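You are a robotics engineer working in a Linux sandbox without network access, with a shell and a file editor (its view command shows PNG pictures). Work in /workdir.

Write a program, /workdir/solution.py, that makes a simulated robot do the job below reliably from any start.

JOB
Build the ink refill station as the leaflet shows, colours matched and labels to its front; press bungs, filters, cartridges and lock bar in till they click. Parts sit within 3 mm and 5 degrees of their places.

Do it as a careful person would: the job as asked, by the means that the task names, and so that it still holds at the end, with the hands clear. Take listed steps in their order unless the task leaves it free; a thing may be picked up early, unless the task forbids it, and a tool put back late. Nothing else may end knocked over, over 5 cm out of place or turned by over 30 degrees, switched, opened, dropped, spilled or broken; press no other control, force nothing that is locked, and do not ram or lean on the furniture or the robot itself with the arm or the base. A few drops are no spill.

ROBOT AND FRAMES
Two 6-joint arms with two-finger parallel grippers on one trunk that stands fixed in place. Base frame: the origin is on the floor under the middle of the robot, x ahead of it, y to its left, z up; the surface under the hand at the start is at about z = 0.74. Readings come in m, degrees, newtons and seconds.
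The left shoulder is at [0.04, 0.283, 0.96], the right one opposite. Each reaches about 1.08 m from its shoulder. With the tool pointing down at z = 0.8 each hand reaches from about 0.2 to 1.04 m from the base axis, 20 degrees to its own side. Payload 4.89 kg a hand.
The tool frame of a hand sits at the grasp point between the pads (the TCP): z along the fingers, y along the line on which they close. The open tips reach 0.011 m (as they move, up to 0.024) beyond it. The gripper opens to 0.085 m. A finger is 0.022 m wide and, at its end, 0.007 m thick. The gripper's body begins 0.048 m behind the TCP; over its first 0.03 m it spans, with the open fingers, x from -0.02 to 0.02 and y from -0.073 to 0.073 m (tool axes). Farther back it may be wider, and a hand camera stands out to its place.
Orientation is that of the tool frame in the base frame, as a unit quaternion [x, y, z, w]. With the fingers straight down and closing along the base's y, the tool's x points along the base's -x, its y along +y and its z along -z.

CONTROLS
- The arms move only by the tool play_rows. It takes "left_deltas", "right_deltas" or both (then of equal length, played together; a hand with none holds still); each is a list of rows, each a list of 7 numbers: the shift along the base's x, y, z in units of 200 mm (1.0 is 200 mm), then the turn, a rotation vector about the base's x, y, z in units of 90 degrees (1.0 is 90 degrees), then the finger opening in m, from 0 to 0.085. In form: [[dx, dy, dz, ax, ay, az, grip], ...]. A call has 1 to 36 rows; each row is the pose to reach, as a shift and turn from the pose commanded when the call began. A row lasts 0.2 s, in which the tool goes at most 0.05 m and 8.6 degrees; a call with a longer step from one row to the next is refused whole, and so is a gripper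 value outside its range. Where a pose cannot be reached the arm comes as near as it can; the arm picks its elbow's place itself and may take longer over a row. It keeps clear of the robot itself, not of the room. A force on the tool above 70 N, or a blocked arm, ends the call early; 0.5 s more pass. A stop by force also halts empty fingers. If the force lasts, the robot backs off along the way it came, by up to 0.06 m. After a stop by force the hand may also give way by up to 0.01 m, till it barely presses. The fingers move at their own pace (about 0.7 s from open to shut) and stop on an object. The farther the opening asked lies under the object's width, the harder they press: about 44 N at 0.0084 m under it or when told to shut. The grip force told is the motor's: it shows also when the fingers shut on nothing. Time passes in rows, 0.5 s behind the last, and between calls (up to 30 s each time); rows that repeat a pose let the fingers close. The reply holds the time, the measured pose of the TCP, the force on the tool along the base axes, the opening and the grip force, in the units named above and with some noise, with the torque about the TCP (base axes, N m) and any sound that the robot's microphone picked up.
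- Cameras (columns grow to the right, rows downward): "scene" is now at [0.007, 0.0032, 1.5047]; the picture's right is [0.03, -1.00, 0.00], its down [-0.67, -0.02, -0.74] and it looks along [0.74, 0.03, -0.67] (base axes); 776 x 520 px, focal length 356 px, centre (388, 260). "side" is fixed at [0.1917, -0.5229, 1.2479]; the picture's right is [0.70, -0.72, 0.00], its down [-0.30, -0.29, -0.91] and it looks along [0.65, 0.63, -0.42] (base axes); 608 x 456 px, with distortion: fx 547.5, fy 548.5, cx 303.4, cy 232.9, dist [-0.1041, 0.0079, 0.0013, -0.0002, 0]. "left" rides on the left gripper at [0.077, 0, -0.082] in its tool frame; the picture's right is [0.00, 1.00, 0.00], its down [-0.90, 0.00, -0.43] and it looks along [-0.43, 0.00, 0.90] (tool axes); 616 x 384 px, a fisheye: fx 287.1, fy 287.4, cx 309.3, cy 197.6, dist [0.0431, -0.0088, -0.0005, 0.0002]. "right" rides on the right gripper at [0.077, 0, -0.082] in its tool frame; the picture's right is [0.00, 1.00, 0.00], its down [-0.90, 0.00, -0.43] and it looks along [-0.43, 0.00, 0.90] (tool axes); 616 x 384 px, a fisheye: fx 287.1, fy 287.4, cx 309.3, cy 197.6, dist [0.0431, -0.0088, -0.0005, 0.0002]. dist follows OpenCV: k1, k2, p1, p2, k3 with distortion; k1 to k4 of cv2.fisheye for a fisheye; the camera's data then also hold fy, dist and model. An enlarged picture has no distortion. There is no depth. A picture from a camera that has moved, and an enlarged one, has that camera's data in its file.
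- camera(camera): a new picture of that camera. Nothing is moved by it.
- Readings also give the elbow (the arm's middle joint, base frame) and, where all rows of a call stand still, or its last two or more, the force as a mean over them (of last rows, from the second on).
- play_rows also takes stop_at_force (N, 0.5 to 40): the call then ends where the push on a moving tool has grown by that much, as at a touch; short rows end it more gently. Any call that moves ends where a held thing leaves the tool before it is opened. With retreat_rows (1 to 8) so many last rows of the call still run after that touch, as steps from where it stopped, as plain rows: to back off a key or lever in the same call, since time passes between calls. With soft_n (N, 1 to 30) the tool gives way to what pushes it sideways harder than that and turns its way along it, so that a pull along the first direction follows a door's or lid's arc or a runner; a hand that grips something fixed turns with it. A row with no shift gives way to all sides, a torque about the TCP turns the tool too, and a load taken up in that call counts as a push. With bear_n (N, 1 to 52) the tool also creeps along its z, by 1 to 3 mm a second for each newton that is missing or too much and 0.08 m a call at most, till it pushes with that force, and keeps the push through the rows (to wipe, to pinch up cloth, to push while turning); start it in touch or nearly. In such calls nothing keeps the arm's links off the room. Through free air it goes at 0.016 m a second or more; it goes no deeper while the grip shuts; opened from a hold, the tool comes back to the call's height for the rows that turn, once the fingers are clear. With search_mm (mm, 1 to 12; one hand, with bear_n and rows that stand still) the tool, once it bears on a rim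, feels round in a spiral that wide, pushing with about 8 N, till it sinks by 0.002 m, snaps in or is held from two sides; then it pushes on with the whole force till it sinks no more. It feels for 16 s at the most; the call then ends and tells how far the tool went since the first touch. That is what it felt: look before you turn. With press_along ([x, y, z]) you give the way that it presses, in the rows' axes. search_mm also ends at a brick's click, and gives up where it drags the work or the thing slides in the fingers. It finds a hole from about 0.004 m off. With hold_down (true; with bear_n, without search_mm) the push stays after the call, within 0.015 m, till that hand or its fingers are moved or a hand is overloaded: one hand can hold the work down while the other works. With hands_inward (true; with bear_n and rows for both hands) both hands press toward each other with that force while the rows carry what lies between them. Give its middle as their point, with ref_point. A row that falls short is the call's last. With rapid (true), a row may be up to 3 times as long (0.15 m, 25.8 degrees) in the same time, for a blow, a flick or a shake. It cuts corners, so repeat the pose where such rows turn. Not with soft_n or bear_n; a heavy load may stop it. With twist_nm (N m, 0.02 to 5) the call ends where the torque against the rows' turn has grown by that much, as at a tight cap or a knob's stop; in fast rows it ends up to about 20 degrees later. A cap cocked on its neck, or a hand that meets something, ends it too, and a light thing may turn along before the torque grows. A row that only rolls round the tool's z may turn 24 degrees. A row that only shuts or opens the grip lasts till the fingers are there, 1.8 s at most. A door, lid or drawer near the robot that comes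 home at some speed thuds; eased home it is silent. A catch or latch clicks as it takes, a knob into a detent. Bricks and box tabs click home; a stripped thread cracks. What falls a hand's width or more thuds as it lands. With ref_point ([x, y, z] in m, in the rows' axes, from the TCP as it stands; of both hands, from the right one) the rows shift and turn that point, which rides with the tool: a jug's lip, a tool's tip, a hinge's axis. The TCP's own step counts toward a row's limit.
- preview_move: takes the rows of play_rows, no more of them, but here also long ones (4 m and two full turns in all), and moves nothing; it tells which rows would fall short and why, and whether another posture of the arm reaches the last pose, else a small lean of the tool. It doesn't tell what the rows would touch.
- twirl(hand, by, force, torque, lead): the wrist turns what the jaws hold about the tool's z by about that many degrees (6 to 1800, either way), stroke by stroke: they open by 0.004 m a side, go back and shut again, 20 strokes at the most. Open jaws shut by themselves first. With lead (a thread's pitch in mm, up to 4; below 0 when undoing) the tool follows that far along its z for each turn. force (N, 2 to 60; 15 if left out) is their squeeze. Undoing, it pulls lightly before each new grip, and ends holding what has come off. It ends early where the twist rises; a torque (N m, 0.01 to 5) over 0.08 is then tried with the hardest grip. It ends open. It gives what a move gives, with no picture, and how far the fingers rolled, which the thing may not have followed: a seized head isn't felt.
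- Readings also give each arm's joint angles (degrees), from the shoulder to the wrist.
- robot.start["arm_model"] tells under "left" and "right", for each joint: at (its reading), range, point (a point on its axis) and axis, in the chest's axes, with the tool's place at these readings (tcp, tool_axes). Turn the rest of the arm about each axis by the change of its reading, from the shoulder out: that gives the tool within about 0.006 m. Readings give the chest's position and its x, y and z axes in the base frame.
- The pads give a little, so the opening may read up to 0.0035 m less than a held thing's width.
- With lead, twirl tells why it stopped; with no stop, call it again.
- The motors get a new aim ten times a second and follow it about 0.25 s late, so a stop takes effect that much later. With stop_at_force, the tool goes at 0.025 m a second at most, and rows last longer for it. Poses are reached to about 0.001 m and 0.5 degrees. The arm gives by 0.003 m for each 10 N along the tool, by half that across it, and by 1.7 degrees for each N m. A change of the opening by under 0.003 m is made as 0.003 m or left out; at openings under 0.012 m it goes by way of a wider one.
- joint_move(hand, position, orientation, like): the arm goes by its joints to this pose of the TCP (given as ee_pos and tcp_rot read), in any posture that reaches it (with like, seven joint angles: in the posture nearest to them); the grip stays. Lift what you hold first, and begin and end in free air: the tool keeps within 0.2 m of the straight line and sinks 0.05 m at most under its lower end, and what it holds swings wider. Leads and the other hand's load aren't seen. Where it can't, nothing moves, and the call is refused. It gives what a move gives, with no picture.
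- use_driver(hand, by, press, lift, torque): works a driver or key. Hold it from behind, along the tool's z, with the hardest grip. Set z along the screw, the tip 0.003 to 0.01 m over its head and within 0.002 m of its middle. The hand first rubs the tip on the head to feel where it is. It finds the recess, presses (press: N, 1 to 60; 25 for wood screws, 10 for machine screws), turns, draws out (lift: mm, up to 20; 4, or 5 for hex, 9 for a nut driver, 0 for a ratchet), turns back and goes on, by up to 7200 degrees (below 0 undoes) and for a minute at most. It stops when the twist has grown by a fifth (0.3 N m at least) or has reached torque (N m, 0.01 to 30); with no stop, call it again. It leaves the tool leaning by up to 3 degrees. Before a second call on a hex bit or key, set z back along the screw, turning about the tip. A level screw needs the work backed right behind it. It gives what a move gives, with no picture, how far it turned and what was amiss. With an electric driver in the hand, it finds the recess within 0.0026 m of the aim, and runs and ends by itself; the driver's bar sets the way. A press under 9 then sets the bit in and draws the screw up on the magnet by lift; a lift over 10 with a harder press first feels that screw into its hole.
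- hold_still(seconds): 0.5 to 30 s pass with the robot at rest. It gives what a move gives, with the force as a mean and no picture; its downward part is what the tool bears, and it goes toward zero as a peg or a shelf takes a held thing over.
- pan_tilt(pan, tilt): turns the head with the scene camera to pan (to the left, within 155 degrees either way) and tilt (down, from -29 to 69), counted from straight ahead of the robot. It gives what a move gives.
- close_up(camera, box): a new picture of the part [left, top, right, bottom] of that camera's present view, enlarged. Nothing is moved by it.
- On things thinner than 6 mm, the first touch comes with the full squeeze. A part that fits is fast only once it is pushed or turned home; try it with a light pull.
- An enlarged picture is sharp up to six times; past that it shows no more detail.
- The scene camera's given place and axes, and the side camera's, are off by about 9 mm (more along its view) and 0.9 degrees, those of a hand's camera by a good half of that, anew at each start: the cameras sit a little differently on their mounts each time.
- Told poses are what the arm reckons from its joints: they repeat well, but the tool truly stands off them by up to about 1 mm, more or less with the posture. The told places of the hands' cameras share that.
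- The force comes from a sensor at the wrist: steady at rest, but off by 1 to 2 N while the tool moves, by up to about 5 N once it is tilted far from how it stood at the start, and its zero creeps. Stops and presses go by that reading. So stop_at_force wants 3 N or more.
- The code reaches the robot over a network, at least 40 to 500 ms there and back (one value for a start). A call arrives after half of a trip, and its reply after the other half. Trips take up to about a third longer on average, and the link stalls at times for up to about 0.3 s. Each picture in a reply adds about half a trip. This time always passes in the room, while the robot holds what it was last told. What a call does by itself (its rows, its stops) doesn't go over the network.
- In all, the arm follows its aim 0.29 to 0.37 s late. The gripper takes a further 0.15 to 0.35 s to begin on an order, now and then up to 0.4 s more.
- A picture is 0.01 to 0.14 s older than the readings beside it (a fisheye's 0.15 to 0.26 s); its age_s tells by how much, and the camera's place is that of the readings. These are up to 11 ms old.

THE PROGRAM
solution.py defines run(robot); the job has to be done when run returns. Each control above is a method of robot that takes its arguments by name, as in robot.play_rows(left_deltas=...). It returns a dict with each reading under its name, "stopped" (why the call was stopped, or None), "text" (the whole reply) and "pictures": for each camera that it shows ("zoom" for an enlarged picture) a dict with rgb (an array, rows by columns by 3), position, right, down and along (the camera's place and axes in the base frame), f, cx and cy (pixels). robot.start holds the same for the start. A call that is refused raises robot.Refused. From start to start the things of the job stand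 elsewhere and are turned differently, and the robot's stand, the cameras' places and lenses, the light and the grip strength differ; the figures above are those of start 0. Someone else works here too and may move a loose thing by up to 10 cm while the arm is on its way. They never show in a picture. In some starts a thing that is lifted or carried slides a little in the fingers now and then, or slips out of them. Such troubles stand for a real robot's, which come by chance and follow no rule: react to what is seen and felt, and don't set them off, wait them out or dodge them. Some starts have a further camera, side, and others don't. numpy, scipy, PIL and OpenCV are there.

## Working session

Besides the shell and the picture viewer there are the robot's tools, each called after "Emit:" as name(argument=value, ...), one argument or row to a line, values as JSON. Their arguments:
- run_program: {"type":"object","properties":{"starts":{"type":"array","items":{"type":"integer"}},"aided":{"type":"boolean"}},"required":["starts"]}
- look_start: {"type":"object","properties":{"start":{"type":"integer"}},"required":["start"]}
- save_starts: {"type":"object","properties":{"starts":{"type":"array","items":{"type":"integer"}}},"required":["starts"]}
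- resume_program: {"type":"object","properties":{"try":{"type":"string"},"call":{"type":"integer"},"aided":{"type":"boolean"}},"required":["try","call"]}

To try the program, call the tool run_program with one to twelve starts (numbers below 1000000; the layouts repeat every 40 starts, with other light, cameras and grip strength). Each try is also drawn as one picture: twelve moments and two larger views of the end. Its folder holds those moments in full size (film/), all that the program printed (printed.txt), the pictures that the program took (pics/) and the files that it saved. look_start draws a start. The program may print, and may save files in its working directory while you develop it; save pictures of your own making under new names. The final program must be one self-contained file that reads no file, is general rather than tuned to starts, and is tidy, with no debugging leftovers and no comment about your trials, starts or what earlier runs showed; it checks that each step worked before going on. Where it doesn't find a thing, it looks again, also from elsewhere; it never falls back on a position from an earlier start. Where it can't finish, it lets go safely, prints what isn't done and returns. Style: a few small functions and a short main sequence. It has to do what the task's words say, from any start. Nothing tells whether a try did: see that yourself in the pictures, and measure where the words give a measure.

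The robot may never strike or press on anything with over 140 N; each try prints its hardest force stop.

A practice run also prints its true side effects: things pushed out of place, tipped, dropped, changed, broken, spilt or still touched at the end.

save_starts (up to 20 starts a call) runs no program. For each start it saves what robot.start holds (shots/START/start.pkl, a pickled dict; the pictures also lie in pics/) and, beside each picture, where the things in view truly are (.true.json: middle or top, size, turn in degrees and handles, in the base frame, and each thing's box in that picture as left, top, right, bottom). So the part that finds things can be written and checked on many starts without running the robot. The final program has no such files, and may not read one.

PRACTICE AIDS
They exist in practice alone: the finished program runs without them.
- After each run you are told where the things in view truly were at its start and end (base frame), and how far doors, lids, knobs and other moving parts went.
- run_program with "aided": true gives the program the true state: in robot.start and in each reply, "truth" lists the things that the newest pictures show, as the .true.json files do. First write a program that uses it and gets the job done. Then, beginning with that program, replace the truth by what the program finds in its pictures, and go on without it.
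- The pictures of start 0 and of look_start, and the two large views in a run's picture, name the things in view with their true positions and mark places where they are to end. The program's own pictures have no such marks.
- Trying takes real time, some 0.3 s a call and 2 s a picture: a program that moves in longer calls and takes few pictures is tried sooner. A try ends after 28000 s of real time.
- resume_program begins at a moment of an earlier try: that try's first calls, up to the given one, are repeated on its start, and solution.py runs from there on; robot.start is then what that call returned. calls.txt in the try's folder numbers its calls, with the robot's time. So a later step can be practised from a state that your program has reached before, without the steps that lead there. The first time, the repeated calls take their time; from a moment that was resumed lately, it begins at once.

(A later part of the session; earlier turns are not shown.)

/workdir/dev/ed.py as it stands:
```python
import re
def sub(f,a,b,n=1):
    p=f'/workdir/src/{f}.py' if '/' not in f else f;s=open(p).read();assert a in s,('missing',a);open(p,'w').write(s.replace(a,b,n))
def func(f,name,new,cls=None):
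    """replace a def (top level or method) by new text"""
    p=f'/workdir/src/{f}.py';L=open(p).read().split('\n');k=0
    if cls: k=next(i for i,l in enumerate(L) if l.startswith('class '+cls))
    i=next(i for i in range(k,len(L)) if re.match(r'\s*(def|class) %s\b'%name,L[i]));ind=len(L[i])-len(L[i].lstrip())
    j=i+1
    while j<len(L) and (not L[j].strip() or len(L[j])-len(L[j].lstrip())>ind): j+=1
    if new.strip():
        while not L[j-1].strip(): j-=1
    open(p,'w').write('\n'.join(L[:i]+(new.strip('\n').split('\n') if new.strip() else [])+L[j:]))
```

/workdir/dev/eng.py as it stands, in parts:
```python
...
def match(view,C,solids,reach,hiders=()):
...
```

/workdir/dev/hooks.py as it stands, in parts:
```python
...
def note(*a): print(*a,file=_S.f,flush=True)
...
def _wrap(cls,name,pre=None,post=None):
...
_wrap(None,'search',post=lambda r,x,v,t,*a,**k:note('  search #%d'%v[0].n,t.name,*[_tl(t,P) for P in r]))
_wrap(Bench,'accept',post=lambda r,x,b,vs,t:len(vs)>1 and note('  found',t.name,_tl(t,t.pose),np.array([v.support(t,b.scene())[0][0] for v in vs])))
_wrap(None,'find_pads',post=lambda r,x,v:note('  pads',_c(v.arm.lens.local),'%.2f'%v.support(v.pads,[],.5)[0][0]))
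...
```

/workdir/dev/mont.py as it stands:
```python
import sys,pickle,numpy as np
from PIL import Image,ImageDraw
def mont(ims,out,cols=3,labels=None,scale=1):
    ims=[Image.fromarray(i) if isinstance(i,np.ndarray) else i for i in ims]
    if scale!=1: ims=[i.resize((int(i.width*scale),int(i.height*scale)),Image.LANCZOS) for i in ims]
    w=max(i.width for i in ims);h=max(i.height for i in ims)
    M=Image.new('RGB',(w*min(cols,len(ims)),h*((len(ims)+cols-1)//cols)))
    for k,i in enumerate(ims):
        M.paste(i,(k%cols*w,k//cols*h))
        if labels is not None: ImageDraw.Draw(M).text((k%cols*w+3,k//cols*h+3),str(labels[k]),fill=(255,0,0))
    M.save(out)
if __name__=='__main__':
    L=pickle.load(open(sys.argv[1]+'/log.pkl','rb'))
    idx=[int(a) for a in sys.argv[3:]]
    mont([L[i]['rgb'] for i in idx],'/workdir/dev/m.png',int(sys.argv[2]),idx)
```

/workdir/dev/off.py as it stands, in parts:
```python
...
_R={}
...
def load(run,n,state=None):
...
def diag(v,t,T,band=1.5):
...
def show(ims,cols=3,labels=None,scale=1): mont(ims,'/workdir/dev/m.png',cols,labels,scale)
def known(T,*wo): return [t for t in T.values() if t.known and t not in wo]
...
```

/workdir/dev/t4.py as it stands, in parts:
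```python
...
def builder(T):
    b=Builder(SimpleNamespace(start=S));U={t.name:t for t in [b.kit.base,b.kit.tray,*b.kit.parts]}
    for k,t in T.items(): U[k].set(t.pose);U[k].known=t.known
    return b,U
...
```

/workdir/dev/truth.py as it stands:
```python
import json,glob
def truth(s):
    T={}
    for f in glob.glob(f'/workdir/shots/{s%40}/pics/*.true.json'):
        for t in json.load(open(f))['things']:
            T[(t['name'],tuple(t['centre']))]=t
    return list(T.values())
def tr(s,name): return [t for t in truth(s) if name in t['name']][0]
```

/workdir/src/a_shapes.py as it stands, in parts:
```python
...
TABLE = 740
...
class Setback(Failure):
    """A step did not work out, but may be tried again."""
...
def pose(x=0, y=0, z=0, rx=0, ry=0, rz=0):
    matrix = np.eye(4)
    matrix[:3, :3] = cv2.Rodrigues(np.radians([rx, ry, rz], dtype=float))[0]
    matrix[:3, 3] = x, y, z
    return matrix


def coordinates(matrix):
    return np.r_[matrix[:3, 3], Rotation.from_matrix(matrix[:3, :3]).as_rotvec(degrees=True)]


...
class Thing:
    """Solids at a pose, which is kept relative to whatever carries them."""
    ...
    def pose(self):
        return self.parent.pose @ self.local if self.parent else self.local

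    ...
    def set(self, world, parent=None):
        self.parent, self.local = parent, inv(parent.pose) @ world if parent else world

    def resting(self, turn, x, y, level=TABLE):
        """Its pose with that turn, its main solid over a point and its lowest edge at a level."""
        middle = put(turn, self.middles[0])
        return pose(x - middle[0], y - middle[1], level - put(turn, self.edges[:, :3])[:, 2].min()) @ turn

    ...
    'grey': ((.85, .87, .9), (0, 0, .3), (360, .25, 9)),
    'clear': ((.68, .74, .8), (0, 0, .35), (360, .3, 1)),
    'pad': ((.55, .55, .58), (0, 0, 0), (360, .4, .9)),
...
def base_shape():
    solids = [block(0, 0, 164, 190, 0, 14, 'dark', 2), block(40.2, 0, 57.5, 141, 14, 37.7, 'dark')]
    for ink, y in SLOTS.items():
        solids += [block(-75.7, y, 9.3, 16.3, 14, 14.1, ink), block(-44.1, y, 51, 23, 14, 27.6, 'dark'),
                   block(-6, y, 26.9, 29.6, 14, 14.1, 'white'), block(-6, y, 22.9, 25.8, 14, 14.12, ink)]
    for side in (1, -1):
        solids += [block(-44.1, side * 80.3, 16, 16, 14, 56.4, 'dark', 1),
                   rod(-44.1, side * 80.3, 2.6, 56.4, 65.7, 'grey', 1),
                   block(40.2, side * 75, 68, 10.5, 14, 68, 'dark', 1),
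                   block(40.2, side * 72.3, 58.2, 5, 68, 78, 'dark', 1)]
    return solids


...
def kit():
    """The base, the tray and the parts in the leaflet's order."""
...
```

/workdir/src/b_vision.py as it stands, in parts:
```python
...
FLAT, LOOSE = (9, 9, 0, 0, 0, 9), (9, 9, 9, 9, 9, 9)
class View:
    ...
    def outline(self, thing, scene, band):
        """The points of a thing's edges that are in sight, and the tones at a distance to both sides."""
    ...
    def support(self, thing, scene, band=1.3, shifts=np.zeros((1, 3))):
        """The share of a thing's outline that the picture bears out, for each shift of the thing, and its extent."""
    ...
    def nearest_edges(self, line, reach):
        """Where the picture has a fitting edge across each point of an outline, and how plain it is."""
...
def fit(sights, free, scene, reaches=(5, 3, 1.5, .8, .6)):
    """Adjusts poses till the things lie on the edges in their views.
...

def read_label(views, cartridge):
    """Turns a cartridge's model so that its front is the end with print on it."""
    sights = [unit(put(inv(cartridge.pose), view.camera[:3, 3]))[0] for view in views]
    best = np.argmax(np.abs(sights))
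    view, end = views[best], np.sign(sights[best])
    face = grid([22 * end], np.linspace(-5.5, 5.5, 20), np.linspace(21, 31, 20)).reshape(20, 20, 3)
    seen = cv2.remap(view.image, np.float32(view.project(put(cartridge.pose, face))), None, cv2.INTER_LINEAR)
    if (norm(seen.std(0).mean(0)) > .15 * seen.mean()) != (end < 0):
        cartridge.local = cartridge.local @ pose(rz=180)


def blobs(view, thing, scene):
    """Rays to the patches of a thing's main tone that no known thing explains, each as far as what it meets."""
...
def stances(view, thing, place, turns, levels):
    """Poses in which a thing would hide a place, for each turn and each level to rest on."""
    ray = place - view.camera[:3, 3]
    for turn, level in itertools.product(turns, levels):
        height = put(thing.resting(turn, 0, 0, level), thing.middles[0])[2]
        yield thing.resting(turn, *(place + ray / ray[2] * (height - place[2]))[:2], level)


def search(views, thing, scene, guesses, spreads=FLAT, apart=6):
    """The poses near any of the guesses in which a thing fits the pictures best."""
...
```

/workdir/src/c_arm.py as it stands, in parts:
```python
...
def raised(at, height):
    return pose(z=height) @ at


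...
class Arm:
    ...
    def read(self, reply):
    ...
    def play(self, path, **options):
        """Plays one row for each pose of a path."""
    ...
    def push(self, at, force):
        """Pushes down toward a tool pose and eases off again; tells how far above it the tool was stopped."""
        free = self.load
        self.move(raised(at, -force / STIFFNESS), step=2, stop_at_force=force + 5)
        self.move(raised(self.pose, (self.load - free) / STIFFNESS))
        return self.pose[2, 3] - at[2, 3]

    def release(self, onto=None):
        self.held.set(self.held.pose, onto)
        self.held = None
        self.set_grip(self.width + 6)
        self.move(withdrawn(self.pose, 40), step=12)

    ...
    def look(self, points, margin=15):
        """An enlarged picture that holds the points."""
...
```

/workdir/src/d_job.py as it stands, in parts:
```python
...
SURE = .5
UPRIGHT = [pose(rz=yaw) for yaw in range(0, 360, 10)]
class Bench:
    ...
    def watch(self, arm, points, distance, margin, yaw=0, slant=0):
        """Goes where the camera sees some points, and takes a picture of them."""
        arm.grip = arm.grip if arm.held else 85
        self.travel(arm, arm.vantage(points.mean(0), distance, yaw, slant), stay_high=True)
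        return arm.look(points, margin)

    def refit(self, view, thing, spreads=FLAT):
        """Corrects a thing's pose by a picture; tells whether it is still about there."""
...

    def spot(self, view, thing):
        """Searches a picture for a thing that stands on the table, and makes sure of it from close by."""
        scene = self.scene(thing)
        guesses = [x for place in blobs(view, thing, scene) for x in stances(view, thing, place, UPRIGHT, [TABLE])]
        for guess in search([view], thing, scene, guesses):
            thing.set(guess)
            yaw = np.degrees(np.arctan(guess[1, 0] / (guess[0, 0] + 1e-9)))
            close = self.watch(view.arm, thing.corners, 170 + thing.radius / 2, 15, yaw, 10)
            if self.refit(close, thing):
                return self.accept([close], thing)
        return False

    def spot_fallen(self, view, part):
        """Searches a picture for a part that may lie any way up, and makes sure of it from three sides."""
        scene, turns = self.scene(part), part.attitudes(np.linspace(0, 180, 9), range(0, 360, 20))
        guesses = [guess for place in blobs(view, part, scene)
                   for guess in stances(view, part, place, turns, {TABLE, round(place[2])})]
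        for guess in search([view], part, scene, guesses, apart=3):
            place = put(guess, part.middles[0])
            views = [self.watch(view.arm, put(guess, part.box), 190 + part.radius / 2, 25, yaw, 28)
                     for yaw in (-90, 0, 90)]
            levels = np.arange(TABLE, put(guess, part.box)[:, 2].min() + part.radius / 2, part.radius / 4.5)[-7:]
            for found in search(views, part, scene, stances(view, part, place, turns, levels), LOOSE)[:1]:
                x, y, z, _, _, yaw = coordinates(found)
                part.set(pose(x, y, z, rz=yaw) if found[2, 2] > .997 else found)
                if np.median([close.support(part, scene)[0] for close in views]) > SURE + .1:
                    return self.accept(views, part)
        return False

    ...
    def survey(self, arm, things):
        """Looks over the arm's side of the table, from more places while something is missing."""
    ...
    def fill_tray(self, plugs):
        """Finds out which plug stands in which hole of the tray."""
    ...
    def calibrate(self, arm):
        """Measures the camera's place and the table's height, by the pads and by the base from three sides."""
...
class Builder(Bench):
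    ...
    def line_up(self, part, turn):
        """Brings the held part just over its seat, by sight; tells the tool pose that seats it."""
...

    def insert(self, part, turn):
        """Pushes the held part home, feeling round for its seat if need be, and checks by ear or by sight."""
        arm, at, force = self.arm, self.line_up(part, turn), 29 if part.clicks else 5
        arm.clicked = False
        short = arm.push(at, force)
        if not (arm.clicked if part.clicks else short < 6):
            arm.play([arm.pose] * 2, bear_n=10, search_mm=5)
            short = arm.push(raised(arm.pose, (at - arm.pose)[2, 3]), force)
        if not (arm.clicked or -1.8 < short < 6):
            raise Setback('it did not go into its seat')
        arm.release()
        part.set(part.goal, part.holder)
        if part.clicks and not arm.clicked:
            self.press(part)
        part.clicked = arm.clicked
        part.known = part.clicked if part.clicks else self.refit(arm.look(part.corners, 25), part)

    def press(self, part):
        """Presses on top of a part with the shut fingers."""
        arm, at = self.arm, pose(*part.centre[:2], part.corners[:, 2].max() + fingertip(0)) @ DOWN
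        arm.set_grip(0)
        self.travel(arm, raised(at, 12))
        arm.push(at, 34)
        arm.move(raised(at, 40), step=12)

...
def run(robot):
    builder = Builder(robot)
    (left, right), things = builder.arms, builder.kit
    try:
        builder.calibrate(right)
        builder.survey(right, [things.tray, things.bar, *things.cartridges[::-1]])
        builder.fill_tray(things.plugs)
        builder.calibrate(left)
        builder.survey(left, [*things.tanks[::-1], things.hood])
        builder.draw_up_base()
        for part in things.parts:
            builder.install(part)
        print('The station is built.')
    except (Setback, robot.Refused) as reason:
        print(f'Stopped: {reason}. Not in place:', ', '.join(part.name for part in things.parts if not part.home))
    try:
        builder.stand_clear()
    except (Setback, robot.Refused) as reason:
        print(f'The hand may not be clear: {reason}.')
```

View /workdir/dev/m.png

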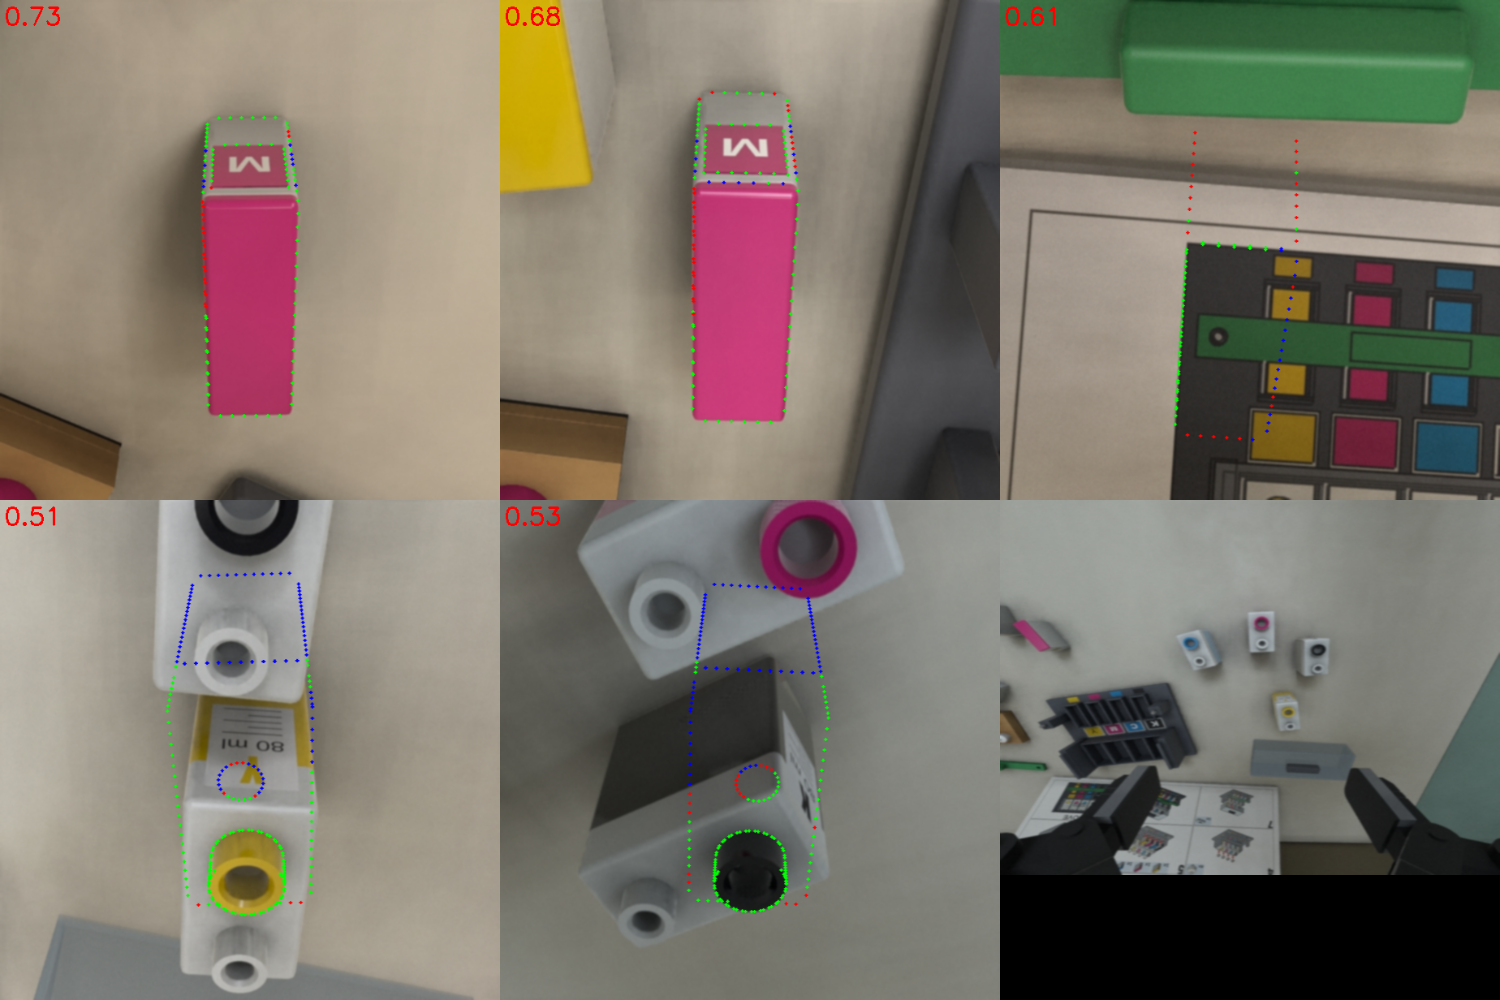

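```bash
cd /workdir && cat > dev/t6.py <<'EOF'
exec(open('/workdir/dev/off.py').read())
import re
from multiprocessing import Pool
cv2.setNumThreads(1)
def one(r):
    out=[];prev='';wide=None
    for l in open(f'runs/{r}/log.txt'):
        if l.startswith(('INSTALL','SET_ASIDE')): break
        m=re.match(r'  search #(\d+)',l)
        if m: wide=int(m[1])
        m=re.match(r'  refit #(\d+) (.*) (True|False) ([\d.]+)/(\d+)',l)
        if m and ('search' in prev or 'False' in prev) and ('tank' in m[2] or 'cart' in m[2]):
            n=int(m[1]);v,T=load(r,n);t=T[m[2]];sc=known(T,t);t0=time.time()
            c=t.centre
            f=search([v],t,sc,[t.resting(pose(rz=y),*c[:2]) for y in range(0,360,10)])
            if not f: out.append((0,r,n,t.name,m[4],'none'));continue
            t.set(f[0])
            if 'cart' in t.name: read_label([v],t)
            w,_=load(r,wide)
            end=[k for k in sorted(_R[r]) if k>n and _R[r][k]['things'][t.name][1] in('left','right')]
            k=max(k for k in _R[r] if not end or k<end[0]);ref=_R[r][k]['things'][t.name][0]
            e=coordinates(inv(ref)@t.pose)
            out.append((round(v.support(t,sc)[0][0],2),r,n,t.name,m[4],'wide %.2f'%w.support(t,sc,2.5)[0][0],'err %.0f %.0f'%(norm(e[:3]),e[5]),'%.1fs'%(time.time()-t0)))
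        if not l.startswith('   #'): prev=l
    return out
R=[d.split('/')[-1] for d in sorted(glob.glob('runs/01[0-2]_*'))]
A=sorted(sum(Pool(2).map(one,R),[]))
print(len(A))
for a in A:
    if a[0]<.76 or int(a[6].split()[1])>4 or abs(int(a[6].split()[2]))>5: print(*a)
EOF
time python3 dev/t6.py
```

```text
249
0 010_start106 26 cyan cartridge 0.02 none
0 010_start106 28 cyan cartridge 0.04 none
0 010_start109 48 black tank 0.27 none
0 010_start110 26 cyan cartridge 0.02 none
0 010_start110 28 cyan cartridge 0.03 none
0 010_start111 52 black tank 0.37 none
0 012_start113 25 cyan cartridge 0.02 none
0.52 010_start109 50 black tank 0.15 wide 0.31 err 102 -55 1.1s
0.54 012_start114 21 yellow cartridge 0.03 wide 0.06 err 323 -166 1.3s
0.55 012_start113 23 cyan cartridge 0.05 wide 0.39 err 357 -125 1.1s
0.61 012_start112 27 black cartridge 0.61 wide 0.47 err 303 158 1.2s
0.61 012_start22 48 black tank 0.48 wide 0.85 err 1 -1 1.5s
0.64 012_start108 50 black tank 0.40 wide 0.53 err 1 0 1.6s
0.67 010_start107 50 black tank 0.17 wide 0.81 err 0 -0 1.4s
0.67 012_start108 48 black tank 0.43 wide 0.52 err 0 -1 1.5s
0.68 012_start109 46 magenta tank 0.08 wide 0.75 err 28 -1 1.5s
0.69 010_start105 24 yellow cartridge 0.03 wide 0.36 err 342 -137 1.2s
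0.69 012_start105 23 yellow cartridge 0.03 wide 0.48 err 345 -138 1.1s
0.7 012_start108 23 magenta cartridge 0.66 wide 0.95 err 158 25 1.4s
0.72 012_start114 25 magenta cartridge 0.58 wide 0.52 err 0 0 1.3s
0.74 011_start121 24 magenta cartridge 0.65 wide 0.69 err 167 6 0.9s
0.74 012_start103 23 magenta cartridge 0.59 wide 0.27 err 148 28 1.5s
0.75 011_start126 26 cyan cartridge 0.75 wide 0.97 err 209 -1 1.1s
0.75 012_start109 44 magenta tank 0.20 wide 0.80 err 28 -1 1.7s
0.76 010_start103 24 magenta cartridge 0.61 wide 0.29 err 148 28 1.3s
0.77 010_start108 24 magenta cartridge 0.67 wide 0.95 err 158 25 1.2s
0.78 010_start109 24 magenta cartridge 0.71 wide 0.89 err 165 24 0.9s
0.78 012_start109 23 magenta cartridge 0.66 wide 0.90 err 165 24 1.2s
0.81 010_start106 24 magenta cartridge 0.81 wide 0.97 err 141 29 0.8s
0.83 010_start101 24 magenta cartridge 0.73 wide 0.68 err 162 27 1.2s
0.83 012_start109 25 cyan cartridge 0.70 wide 0.97 err 84 10 1.0s
0.83 012_start113 33 cyan cartridge 0.69 wide 0.94 err 116 89 1.2s
0.84 011_start125 26 cyan cartridge 0.84 wide 0.96 err 140 11 0.8s
0.84 011_start125 28 black cartridge 0.86 wide 0.93 err 120 2 0.8s
0.84 011_start126 24 magenta cartridge 0.73 wide 0.37 err 161 -24 0.8s
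0.84 012_start100 25 cyan cartridge 0.82 wide 0.81 err 208 34 1.1s
0.85 012_start4 25 cyan cartridge 0.68 wide 0.97 err 99 18 1.2s
0.86 011_start121 26 cyan cartridge 0.86 wide 0.98 err 101 6 1.2s
0.86 012_start105 25 magenta cartridge 0.87 wide 0.80 err 152 26 1.3s
0.86 012_start112 23 magenta cartridge 0.81 wide 0.92 err 116 21 1.2s
0.87 010_start100 26 cyan cartridge 0.78 wide 0.83 err 207 35 1.3s
0.87 010_start109 26 cyan cartridge 0.70 wide 0.96 err 84 10 1.0s
0.87 011_start123 24 magenta cartridge 0.87 wide 0.96 err 141 -6 1.2s
0.87 011_start123 26 cyan cartridge 0.88 wide 0.95 err 195 20 1.0s
0.88 010_start105 28 cyan cartridge 0.88 wide 0.84 err 154 9 0.9s
0.88 011_start125 24 magenta cartridge 0.85 wide 0.98 err 133 -5 1.0s
0.88 012_start100 23 magenta cartridge 0.87 wide 0.94 err 109 63 1.0s
0.89 011_start4 26 cyan cartridge 0.89 wide 0.97 err 127 18 0.9s
0.89 012_start107 23 magenta cartridge 0.89 wide 0.86 err 152 -14 1.1s
0.89 012_start22 46 cyan tank 0.89 wide 0.78 err 189 37 1.7s
0.9 010_start102 26 cyan cartridge 0.90 wide 0.96 err 122 2 1.3s
0.9 010_start107 24 magenta cartridge 0.90 wide 0.86 err 152 -14 1.1s
0.9 012_start103 46 cyan tank 0.91 wide 0.72 err 180 -30 1.5s
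0.91 010_start102 48 cyan tank 0.89 wide 0.76 err 180 36 1.7s
0.91 011_start126 28 black cartridge 0.91 wide 0.89 err 103 -1 1.1s
0.91 012_start22 25 cyan cartridge 0.90 wide 0.96 err 122 3 1.1s
0.92 010_start103 48 cyan tank 0.91 wide 0.79 err 180 -30 1.6s
0.92 010_start105 26 magenta cartridge 0.90 wide 0.96 err 152 26 1.2s
0.92 011_start4 28 black cartridge 0.92 wide 0.95 err 104 3 0.9s
0.93 010_start107 48 cyan tank 0.92 wide 0.74 err 176 -24 1.5s
0.93 011_start122 26 cyan cartridge 0.92 wide 0.99 err 213 -21 0.8s
0.93 012_start107 46 cyan tank 0.93 wide 0.78 err 206 1 1.7s
0.94 010_start111 50 cyan tank 0.93 wide 0.72 err 174 -25 1.7s
0.94 011_start4 24 magenta cartridge 0.93 wide 0.39 err 167 -19 1.0s
0.94 012_start109 58 magenta tank 0.94 wide 0.80 err 27 -1 1.5s
0.95 010_start109 60 black tank 0.93 wide 0.84 err 103 1 1.5s
0.95 010_start110 54 cyan tank 0.94 wide 0.72 err 101 -0 1.8s
0.95 011_start123 28 black cartridge 0.94 wide 0.95 err 163 -9 0.9s
0.96 011_start122 28 black cartridge 0.96 wide 0.97 err 104 -1 0.8s
0.97 010_start107 44 yellow tank 0.96 wide 0.69 err 114 1 1.5s
0.97 012_start105 52 cyan tank 0.97 wide 0.84 err 157 -12 1.6s
0.97 012_start107 48 black tank 0.97 wide 0.77 err 113 4 1.7s
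0.98 010_start105 54 cyan tank 0.98 wide 0.90 err 157 -12 1.7s
0.99 011_start121 28 black cartridge 0.95 wide 0.91 err 218 -23 1.1s
real	3m0.328s
user	5m43.198s
sys	0m1.253s
```

```bash
cd /workdir && grep -E "refit #[0-9]+ base (True|False) 0\.(4|5[0-6])" runs/012_*/log.txt | cut -c1-140 | head -24; cat > /tmp/v.py <<'EOF'
exec(open('/workdir/dev/off.py').read())
import re
ims=[];L=[]
for f in sorted(glob.glob('runs/012_*/log.txt')):
    x=[(float(m[2]),f.split('/')[1],int(m[1])) for m in re.finditer(r'refit #(\d+) base \w+ ([\d.]+)',open(f).read())]
    L.append(min(x))
for s,r,n in sorted(L)[:6]:
    v,T=load(r,n);t=T['base'];fit([(v,t)],[(t,FLAT)],known(T));ims.append(cv2.resize(diag(v,t,T,1.3),(600,int(600*v.size[1]/v.size[0]))));print(s,r,n)
show(ims,3)
EOF
python3 /tmp/v.py
```

```text
runs/012_start100/log.txt:  refit #66 base True 0.56/657 d [-0.3 0.7 0.0 0.0 0.0 -0.0] now [952.2 56.9 740.0 0.0 0.0 17.1]
runs/012_start100/log.txt:  refit #82 base True 0.56/288 d [-0.2 0.8 0.0 0.0 0.0 0.0] now [693.3 55.0 740.0 0.0 0.0 -0.7]
runs/012_start100/log.txt:  refit #99 base True 0.54/275 d [-0.3 0.1 0.0 0.0 0.0 0.0] now [693.5 55.0 740.0 0.0 0.0 -0.9]
runs/012_start100/log.txt:  refit #127 base True 0.55/295 d [-1.1 -0.2 0.0 0.0 0.0 -0.3] now [695.0 54.9 740.0 0.0 0.0 -1.0]
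runs/012_start100/log.txt:  refit #129 base True 0.55/252 d [-0.5 0.2 0.0 0.0 0.0 0.0] now [694.5 55.1 740.0 0.0 0.0 -0.9]
runs/012_start103/log.txt:  refit #303 base True 0.55/203 d [0.0 0.6 0.0 0.0 0.0 0.0] now [694.2 54.3 740.0 0.0 0.0 -0.8]
runs/012_start104/log.txt:  refit #98 base True 0.55/236 d [-0.4 -0.3 0.0 0.0 0.0 -0.0] now [697.4 54.8 740.0 0.0 0.0 0.4]
runs/012_start108/log.txt:  refit #102 base True 0.52/224 d [-0.1 -0.4 0.0 0.0 0.0 0.0] now [696.2 54.8 740.0 0.0 0.0 -0.4]
runs/012_start108/log.txt:  refit #130 base True 0.56/222 d [0.1 -0.9 0.0 0.0 0.0 -0.1] now [696.5 54.8 740.0 0.0 0.0 -0.5]
runs/012_start109/log.txt:  refit #139 base True 0.53/361 d [0.1 1.1 0.0 0.0 0.0 0.1] now [696.5 57.1 740.0 0.0 0.0 -0.1]
runs/012_start109/log.txt:  refit #141 base False 0.49/258 d [0.0 0.0 0.0 0.0 0.0 -0.0] now [696.5 57.1 740.0 0.0 0.0 -0.1]
runs/012_start109/log.txt:  refit #168 base True 0.55/471 d [-0.1 0.1 0.0 0.0 0.0 -0.1] now [696.3 57.2 740.0 0.0 0.0 -0.2]
runs/012_start109/log.txt:  refit #182 base True 0.56/516 d [-2.0 1.2 0.0 0.0 0.0 0.1] now [696.8 57.7 740.0 0.0 0.0 -0.2]
runs/012_start112/log.txt:  refit #142 base True 0.54/264 d [-0.1 0.1 0.0 0.0 0.0 0.0] now [696.3 56.7 740.0 0.0 0.0 0.7]
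runs/012_start113/log.txt:  refit #346 base True 0.56/450 d [0.5 0.3 0.0 0.0 0.0 0.0] now [697.7 56.8 740.0 0.0 0.0 -0.4]
runs/012_start22/log.txt:  refit #104 base True 0.56/347 d [-0.2 0.2 0.0 0.0 0.0 0.1] now [699.0 55.2 740.0 0.0 0.0 0.9]
runs/012_start22/log.txt:  refit #106 base True 0.55/233 d [0.0 -0.5 0.0 0.0 0.0 -0.0] now [699.0 54.7 740.0 0.0 0.0 0.9]
runs/012_start22/log.txt:  refit #121 base False 0.50/285 d [0.0 0.0 0.0 0.0 0.0 0.0] now [699.1 55.2 740.0 0.0 0.0 0.8]
runs/012_start4/log.txt:  refit #93 base True 0.56/325 d [0.3 0.4 0.0 0.0 0.0 0.1] now [698.6 56.4 740.0 0.0 0.0 -0.2]
runs/012_start4/log.txt:  refit #95 base True 0.52/245 d [-0.0 -0.3 0.0 0.0 0.0 -0.1] now [698.6 56.1 740.0 0.0 0.0 -0.3]
runs/012_start4/log.txt:  refit #123 base True 0.52/242 d [1.8 -1.0 0.0 0.0 0.0 -1.2] now [700.6 55.9 740.0 0.0 0.0 -1.5]
0.49 012_start109 141
0.5 012_start22 121
0.52 012_start108 102
0.52 012_start4 95
0.54 012_start100 99
0.54 012_start112 142
```

View /workdir/dev/m.png

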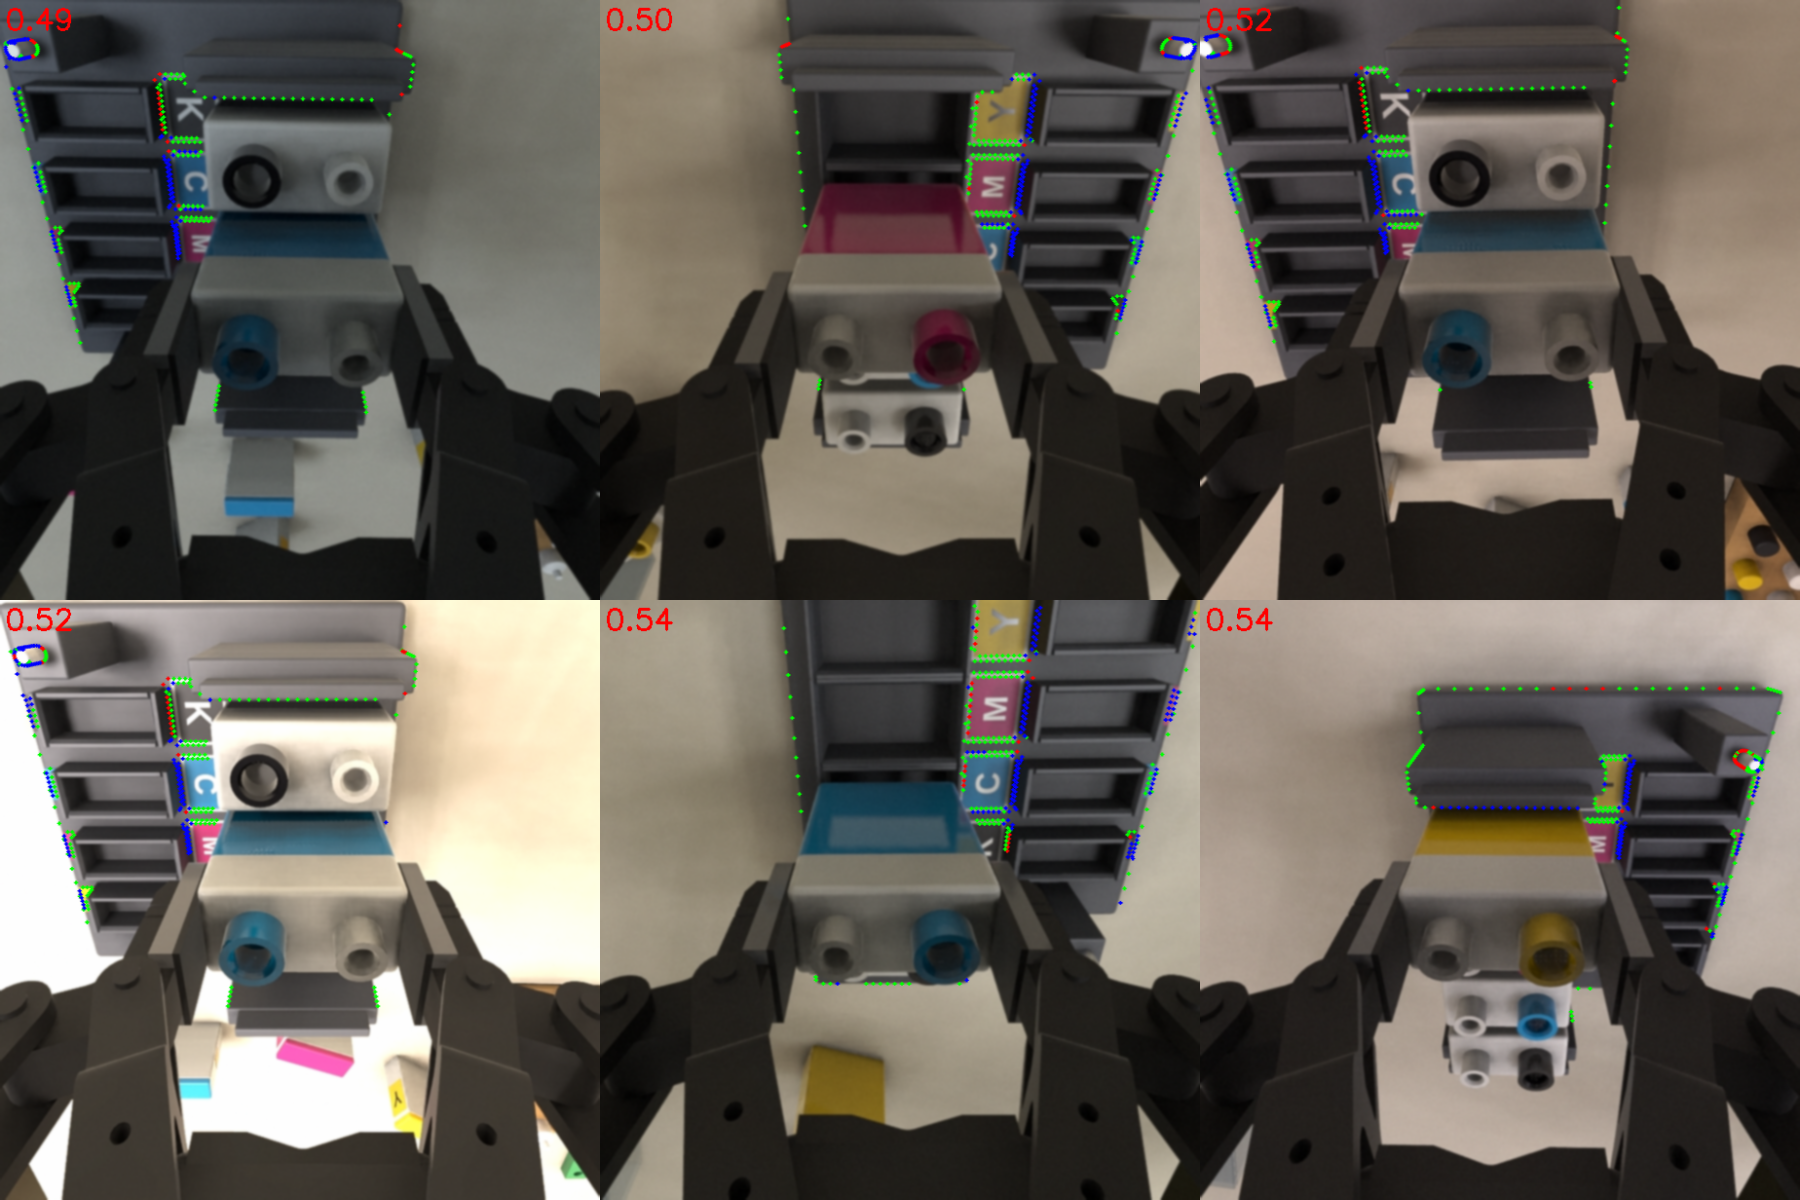

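```bash
cd /workdir && cat > /tmp/e.py <<'EOF'
import sys;sys.path.insert(0,'dev')
from ed import *
sub('a_shapes',"""    'clear':""","""    'trim': ((.85, .87, .9), (0, 0, 0), (360, .6, 9)),
    'clear':""")
sub('a_shapes',"14, 14.1, 'white'), block","14, 14.1, 'trim'), block")
sub('a_shapes',"56.4, 65.7, 'grey', 1)","56.4, 65.7, 'trim', 1)")
sub('b_vision','''def read_label(''','''def exactness(view, thing, scene):
    """How well a thing's shape matches a picture in its details, whatever small error its place has."""
    model = Thing(thing.solids)
    model.set(thing.pose)
    fit([(view, model)], [(model, (.5, .5, .5, 0, 0, 0))], scene, (.6, .4))
    line, (share,) = view.outline(model, scene, .4), view.support(model, scene, .4)[0]
    if not share:
        return 0
    found, plain = view.nearest_edges(line, .6)
    hits = np.exp(-(norm(found - line.pixels, axis=1) / line.scale / .25) ** 2) * (plain > 0)
    return share + hits[line.weight > .1].mean()


def choose_end(views, plug, scene):
    """Turns a plug's model over if it then matches better, as a filter's two ends look much alike."""
    middle, results = pose(*plug.middles[0]), []
    for guess in plug.pose, plug.pose @ middle @ pose(rx=180) @ inv(middle):
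        plug.set(guess)
        fit([(view, plug) for view in views], [(plug, LOOSE)], scene, (3, 1.5, 1, .6))
        results.append((sum(exactness(view, plug, scene) for view in views), plug.pose))
    plug.set(max(results, key=lambda result: result[0])[1])


def read_label(''')
func('d_job','spot','''
    def spot(self, view, thing):
        """Searches a picture for a thing that stands on the table, and makes sure of it from close by."""
        scene = self.scene(thing)
        guesses = [x for place in blobs(view, thing, scene) for x in stances(view, thing, place, UPRIGHT, [TABLE])]
        for guess in search([view], thing, scene, guesses):
            thing.set(guess)
            views, yaw = [], np.degrees(np.arctan(guess[1, 0] / (guess[0, 0] + 1e-9)))
            for aside, enough in (0, .77), (-np.copysign(50, yaw), .6):
                views.append(self.watch(view.arm, thing.corners, 170 + thing.radius / 2, 20, yaw + aside, 10))
                guesses = [thing.pose @ turn for turn in UPRIGHT]
                thing.set((search(views, thing, scene, guesses) + [guess])[0])
                if self.accept(views, thing, enough):
                    return True
        return False
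''')
sub('d_job','''                x, y, z, _, _, yaw = coordinates(found)
                part.set(pose(x, y, z, rz=yaw) if found[2, 2] > .997 else found)
                if np.median([close.support(part, scene)[0] for close in views]) > SURE + .1:
                    return self.accept(views, part)
''','''                part.set(found)
                if part in self.kit.plugs:
                    choose_end(views, part, scene)
                if part.pose[2, 2] > .997:
                    part.set(pose(*coordinates(part.pose) * (1, 1, 1, 0, 0, 1)))
                if self.accept(views, part, .57):
                    return True
''')
func('d_job','accept','''
    def accept(self, views, thing, enough):
        if thing in self.kit.cartridges:
            read_label(views, thing)
        thing.known = np.mean([view.support(thing, self.scene())[0] for view in views]) > enough
        return thing.known
''')
func('d_job','insert','''
    def insert(self, part, turn):
        """Pushes the held part home, feeling round for its seat if need be, and checks by ear or by sight."""
        arm, at, force = self.arm, self.line_up(part, turn), 29 if part.clicks else 5
        arm.clicked, rim = False, part.entry - 2
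        short = arm.push(at, force)
        if short > rim and not arm.clicked:
            arm.play([arm.pose] * 2, bear_n=9, search_mm=4, press_along=[0, 0, -1])
            short = arm.push(raised(arm.pose, (at - arm.pose)[2, 3]), force)
        if not (arm.clicked or -3 < short < rim):
            raise Setback('it did not go into its seat')
        arm.release()
        part.set(part.goal, part.holder)
        if part.clicks and not arm.clicked:
            self.press(part)
        part.clicked = arm.clicked
        part.known = part.clicked if part.clicks else self.refit(arm.look(part.corners, 25), part)
''')
sub('d_job','''        builder.calibrate(right)
        builder.survey(right, [things.tray, things.bar, *things.cartridges[::-1]])
        builder.fill_tray(things.plugs)
        builder.calibrate(left)
        builder.survey(left, [*things.tanks[::-1], things.hood])
''','''        builder.calibrate(left)
        builder.survey(left, [*things.tanks[::-1], things.hood])
        builder.calibrate(right)
        builder.survey(right, [things.tray, things.bar])
        builder.fill_tray(things.plugs)
        builder.survey(right, things.cartridges[::-1])
''')
sub('d_job','''    except (Setback, robot.Refused) as reason:''','''    except (Failure, robot.Refused) as reason:''',2)
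sub('/workdir/dev/hooks.py',"_wrap(Bench,'accept',post=lambda r,x,b,vs,t:len(vs)>1 and note('  found',t.name,","_wrap(Bench,'accept',post=lambda r,x,b,vs,t,e:note('  found' if r else '  doubt',t.name,")
EOF
python3 /tmp/e.py; cd runs;  for s in 4 109 100 113; do echo == $s; awk '/SETBACK it slipped/{p=1} /^INSTALL/{p=0} p' 012_start$s/log.txt | grep -E "SET|found|plan|push|SEEK" | cut -c1-170; done
```

```text
== 4
SETBACK it slipped out of the fingers
SEEK ['filter for magenta'] real 917 cpu 45
  found filter for magenta (704 -138 748 tilt 93 head 176) [0.81 0.94 0.65]
  plan filter for magenta None
SET_ASIDE ['filter for magenta'] real 978 cpu 72
  plan filter for magenta None
  plan filter for magenta None
  plan filter for magenta ('right', 23.0, '[702.4 -145.6 766.7 5.7 -10.8 86.2]', '[697.3 -220.1 768.9 1.3 4.9 -30.0]', '(699 -221 749 tilt 90 head 60)')
  push filter for magenta 2 off [-0.32 -0.3 ] short -0.1 True
SEEK ['filter for magenta'] real 1028 cpu 75
  found filter for magenta (698 -220 748 tilt 91 head 62) [0.75 0.84 0.61]
  plan filter for magenta None
SET_ASIDE ['filter for magenta'] real 1117 cpu 109
  plan filter for magenta None
  plan filter for magenta None
  plan filter for magenta ('right', 23.0, '[697.0 -219.6 767.8 -1.4 -2.2 -28.0]', '[699.3 -221.2 768.7 0.0 0.0 -30.0]', '(699 -221 749 tilt 90 head 60)')
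  push filter for magenta 2 off [0.09 0.1 ] short -1.5 True
SEEK ['filter for magenta'] real 1177 cpu 112
  found filter for magenta (698 -221 748 tilt 91 head 62) [0.77 0.83 0.56]
  plan filter for magenta None
SET_ASIDE ['filter for magenta'] real 1288 cpu 146
  plan filter for magenta None
  plan filter for magenta None
  plan filter for magenta ('right', 23.0, '[697.6 -220.1 767.6 -1.4 -2.2 -28.3]', '[699.3 -221.2 768.7 0.0 -0.0 -30.0]', '(699 -221 749 tilt 90 head 60)')
  push filter for magenta 2 off [-0.55 -0.13] short -0.5 True
SEEK ['filter for magenta'] real 1352 cpu 150
  found filter for magenta (698 -221 748 tilt 90 head 60) [0.74 0.84 0.63]
  plan filter for magenta ('right', 18.0, '[705.5 -209.1 765.2 -26.3 51.7 56.9]', '[736.5 38.8 850.1 -0.0 -35.0 -0.1]', '(754 39 836 tilt 0 head 180)')
  push filter for magenta 29 off [ 0.19 -0.29] short -0.9 True
== 109
SETBACK it slipped out of the fingers
SEEK ['cyan tank'] real 691 cpu 134
  found cyan tank (756 196 780 tilt 0 head 18) [0.72 0.7  0.84]
  plan cyan tank ('left', 52.0, '[755.9 196.5 808.6 -0.0 -0.0 -71.5]', '[736.6 72.9 822.7 -0.0 -0.0 -90.2]', '(737 73 794 tilt 0 head -0)')
  push cyan tank 5 off [-0.13 -0.14] short 0.0 False
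SETBACK it slipped out of the fingers
SEEK ['magenta tank'] real 962 cpu 261
  found magenta tank (730 241 780 tilt 0 head 4) [0.92 0.91 0.97]
  plan magenta tank ('left', 52.0, '[730.5 240.6 808.6 -0.0 -0.0 -85.9]', '[736.6 40.0 822.7 -0.0 -0.0 -90.1]', '(737 40 794 tilt 0 head -0)')
  push magenta tank 5 off [-1.53 -0.3 ] short 0.2 False
SETBACK it slipped out of the fingers
SEEK ['magenta bung'] real 1443 cpu 379
  found magenta bung (824 -60 749 tilt 0 head 93) [0.96 0.98 0.96]
  plan magenta bung ('right', 16.0, '[823.9 -59.8 774.0 0.0 -0.0 2.5]', '[722.8 39.1 858.8 -0.0 -0.0 -0.1]', '(723 39 834 tilt 0 head 180)')
  push magenta bung 29 off [ 0.37 -0.08] short -0.2 True
== 100
SETBACK it slipped out of the fingers
SEEK ['black cartridge'] real 996 cpu 43
  found black cartridge (686 -172 760 tilt 0 head 22) [0.99 0.93 0.75]
  plan black cartridge ('right', 44.0, '[685.7 -172.4 791.9 -0.0 -0.0 -67.6]', '[649.6 105.9 807.0 -0.0 -0.0 -90.4]', '(649 106 775 tilt 0 head -0)')
  push black cartridge 29 off [ 0.23 -0.34] short -1.2 True
SETBACK it slipped out of the fingers
SEEK ['magenta cartridge'] real 1439 cpu 173
  found magenta cartridge (722 -85 747 tilt 90 head 166) [1.   0.97 0.99]
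  plan magenta cartridge None
SET_ASIDE ['magenta cartridge'] real 1638 cpu 297
  plan magenta cartridge None
  plan magenta cartridge None
  plan magenta cartridge None
  plan magenta cartridge None
  plan magenta cartridge None
SEEK ['magenta cartridge'] real 1682 cpu 298
  found magenta cartridge (721 -111 747 tilt 90 head 167) [0.94 0.96 0.99]
  plan magenta cartridge None
SET_ASIDE ['magenta cartridge'] real 1883 cpu 418
  plan magenta cartridge ('right', 44.0, '[707.3 -108.1 763.5 -4.9 -40.1 -12.7]', '[696.5 -140.0 774.8 0.0 50.0 -0.0]', '(680 -140 761 tilt 0 head -90)')
  push magenta cartridge 2 off [0.18 0.07] short -0.8 True
  plan magenta cartridge ('left', 16.0, '[680.0 -140.0 790.4 -0.0 -0.0 -90.0]', '[649.6 37.8 804.4 -0.0 -0.0 -0.8]', '(650 38 775 tilt 0 head -1)')
  push magenta cartridge 29 off [ 0.15 -0.1 ] short 3.3 True
== 113
SETBACK it slipped out of the fingers
SEEK ['cyan cartridge'] real 1002 cpu 44
  found cyan cartridge (681 16 781 tilt 96 head 117) [0.71 0.83 0.87]
  plan cyan cartridge None
SET_ASIDE ['cyan cartridge'] real 1439 cpu 311
  plan cyan cartridge ('left', 44.0, '[670.7 30.3 794.5 -56.7 22.0 104.9]', '[624.2 -140.0 776.8 -0.0 -45.0 -0.0]', '(640 -140 761 tilt 0 head -90)')
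  push cyan cartridge 2 off [0.02 0.41] short 0.0 False
  plan cyan cartridge ('left', 16.0, '[640.0 -140.0 790.4 -0.0 -0.0 -90.0]', '[654.7 72.0 804.4 0.0 -0.0 0.0]', '(655 72 775 tilt 0 head 0)')
  push cyan cartridge 29 off [-0.06 -0.21] short -0.0 True
SETBACK it slipped out of the fingers
SEEK ['hood'] real 1737 cpu 315
  found hood (1012 300 772 tilt 0 head -19) [0.91 0.95 0.94]
  plan hood ('left', 50.0, '[1008.1 301.1 812.4 -2.5 -14.9 -18.7]', '[734.7 55.7 880.8 -0.0 -15.0 -0.0]', '(739 56 840 tilt 0 head -0)')
  push hood 5 off [0.46 0.15] short -0.2 False
```

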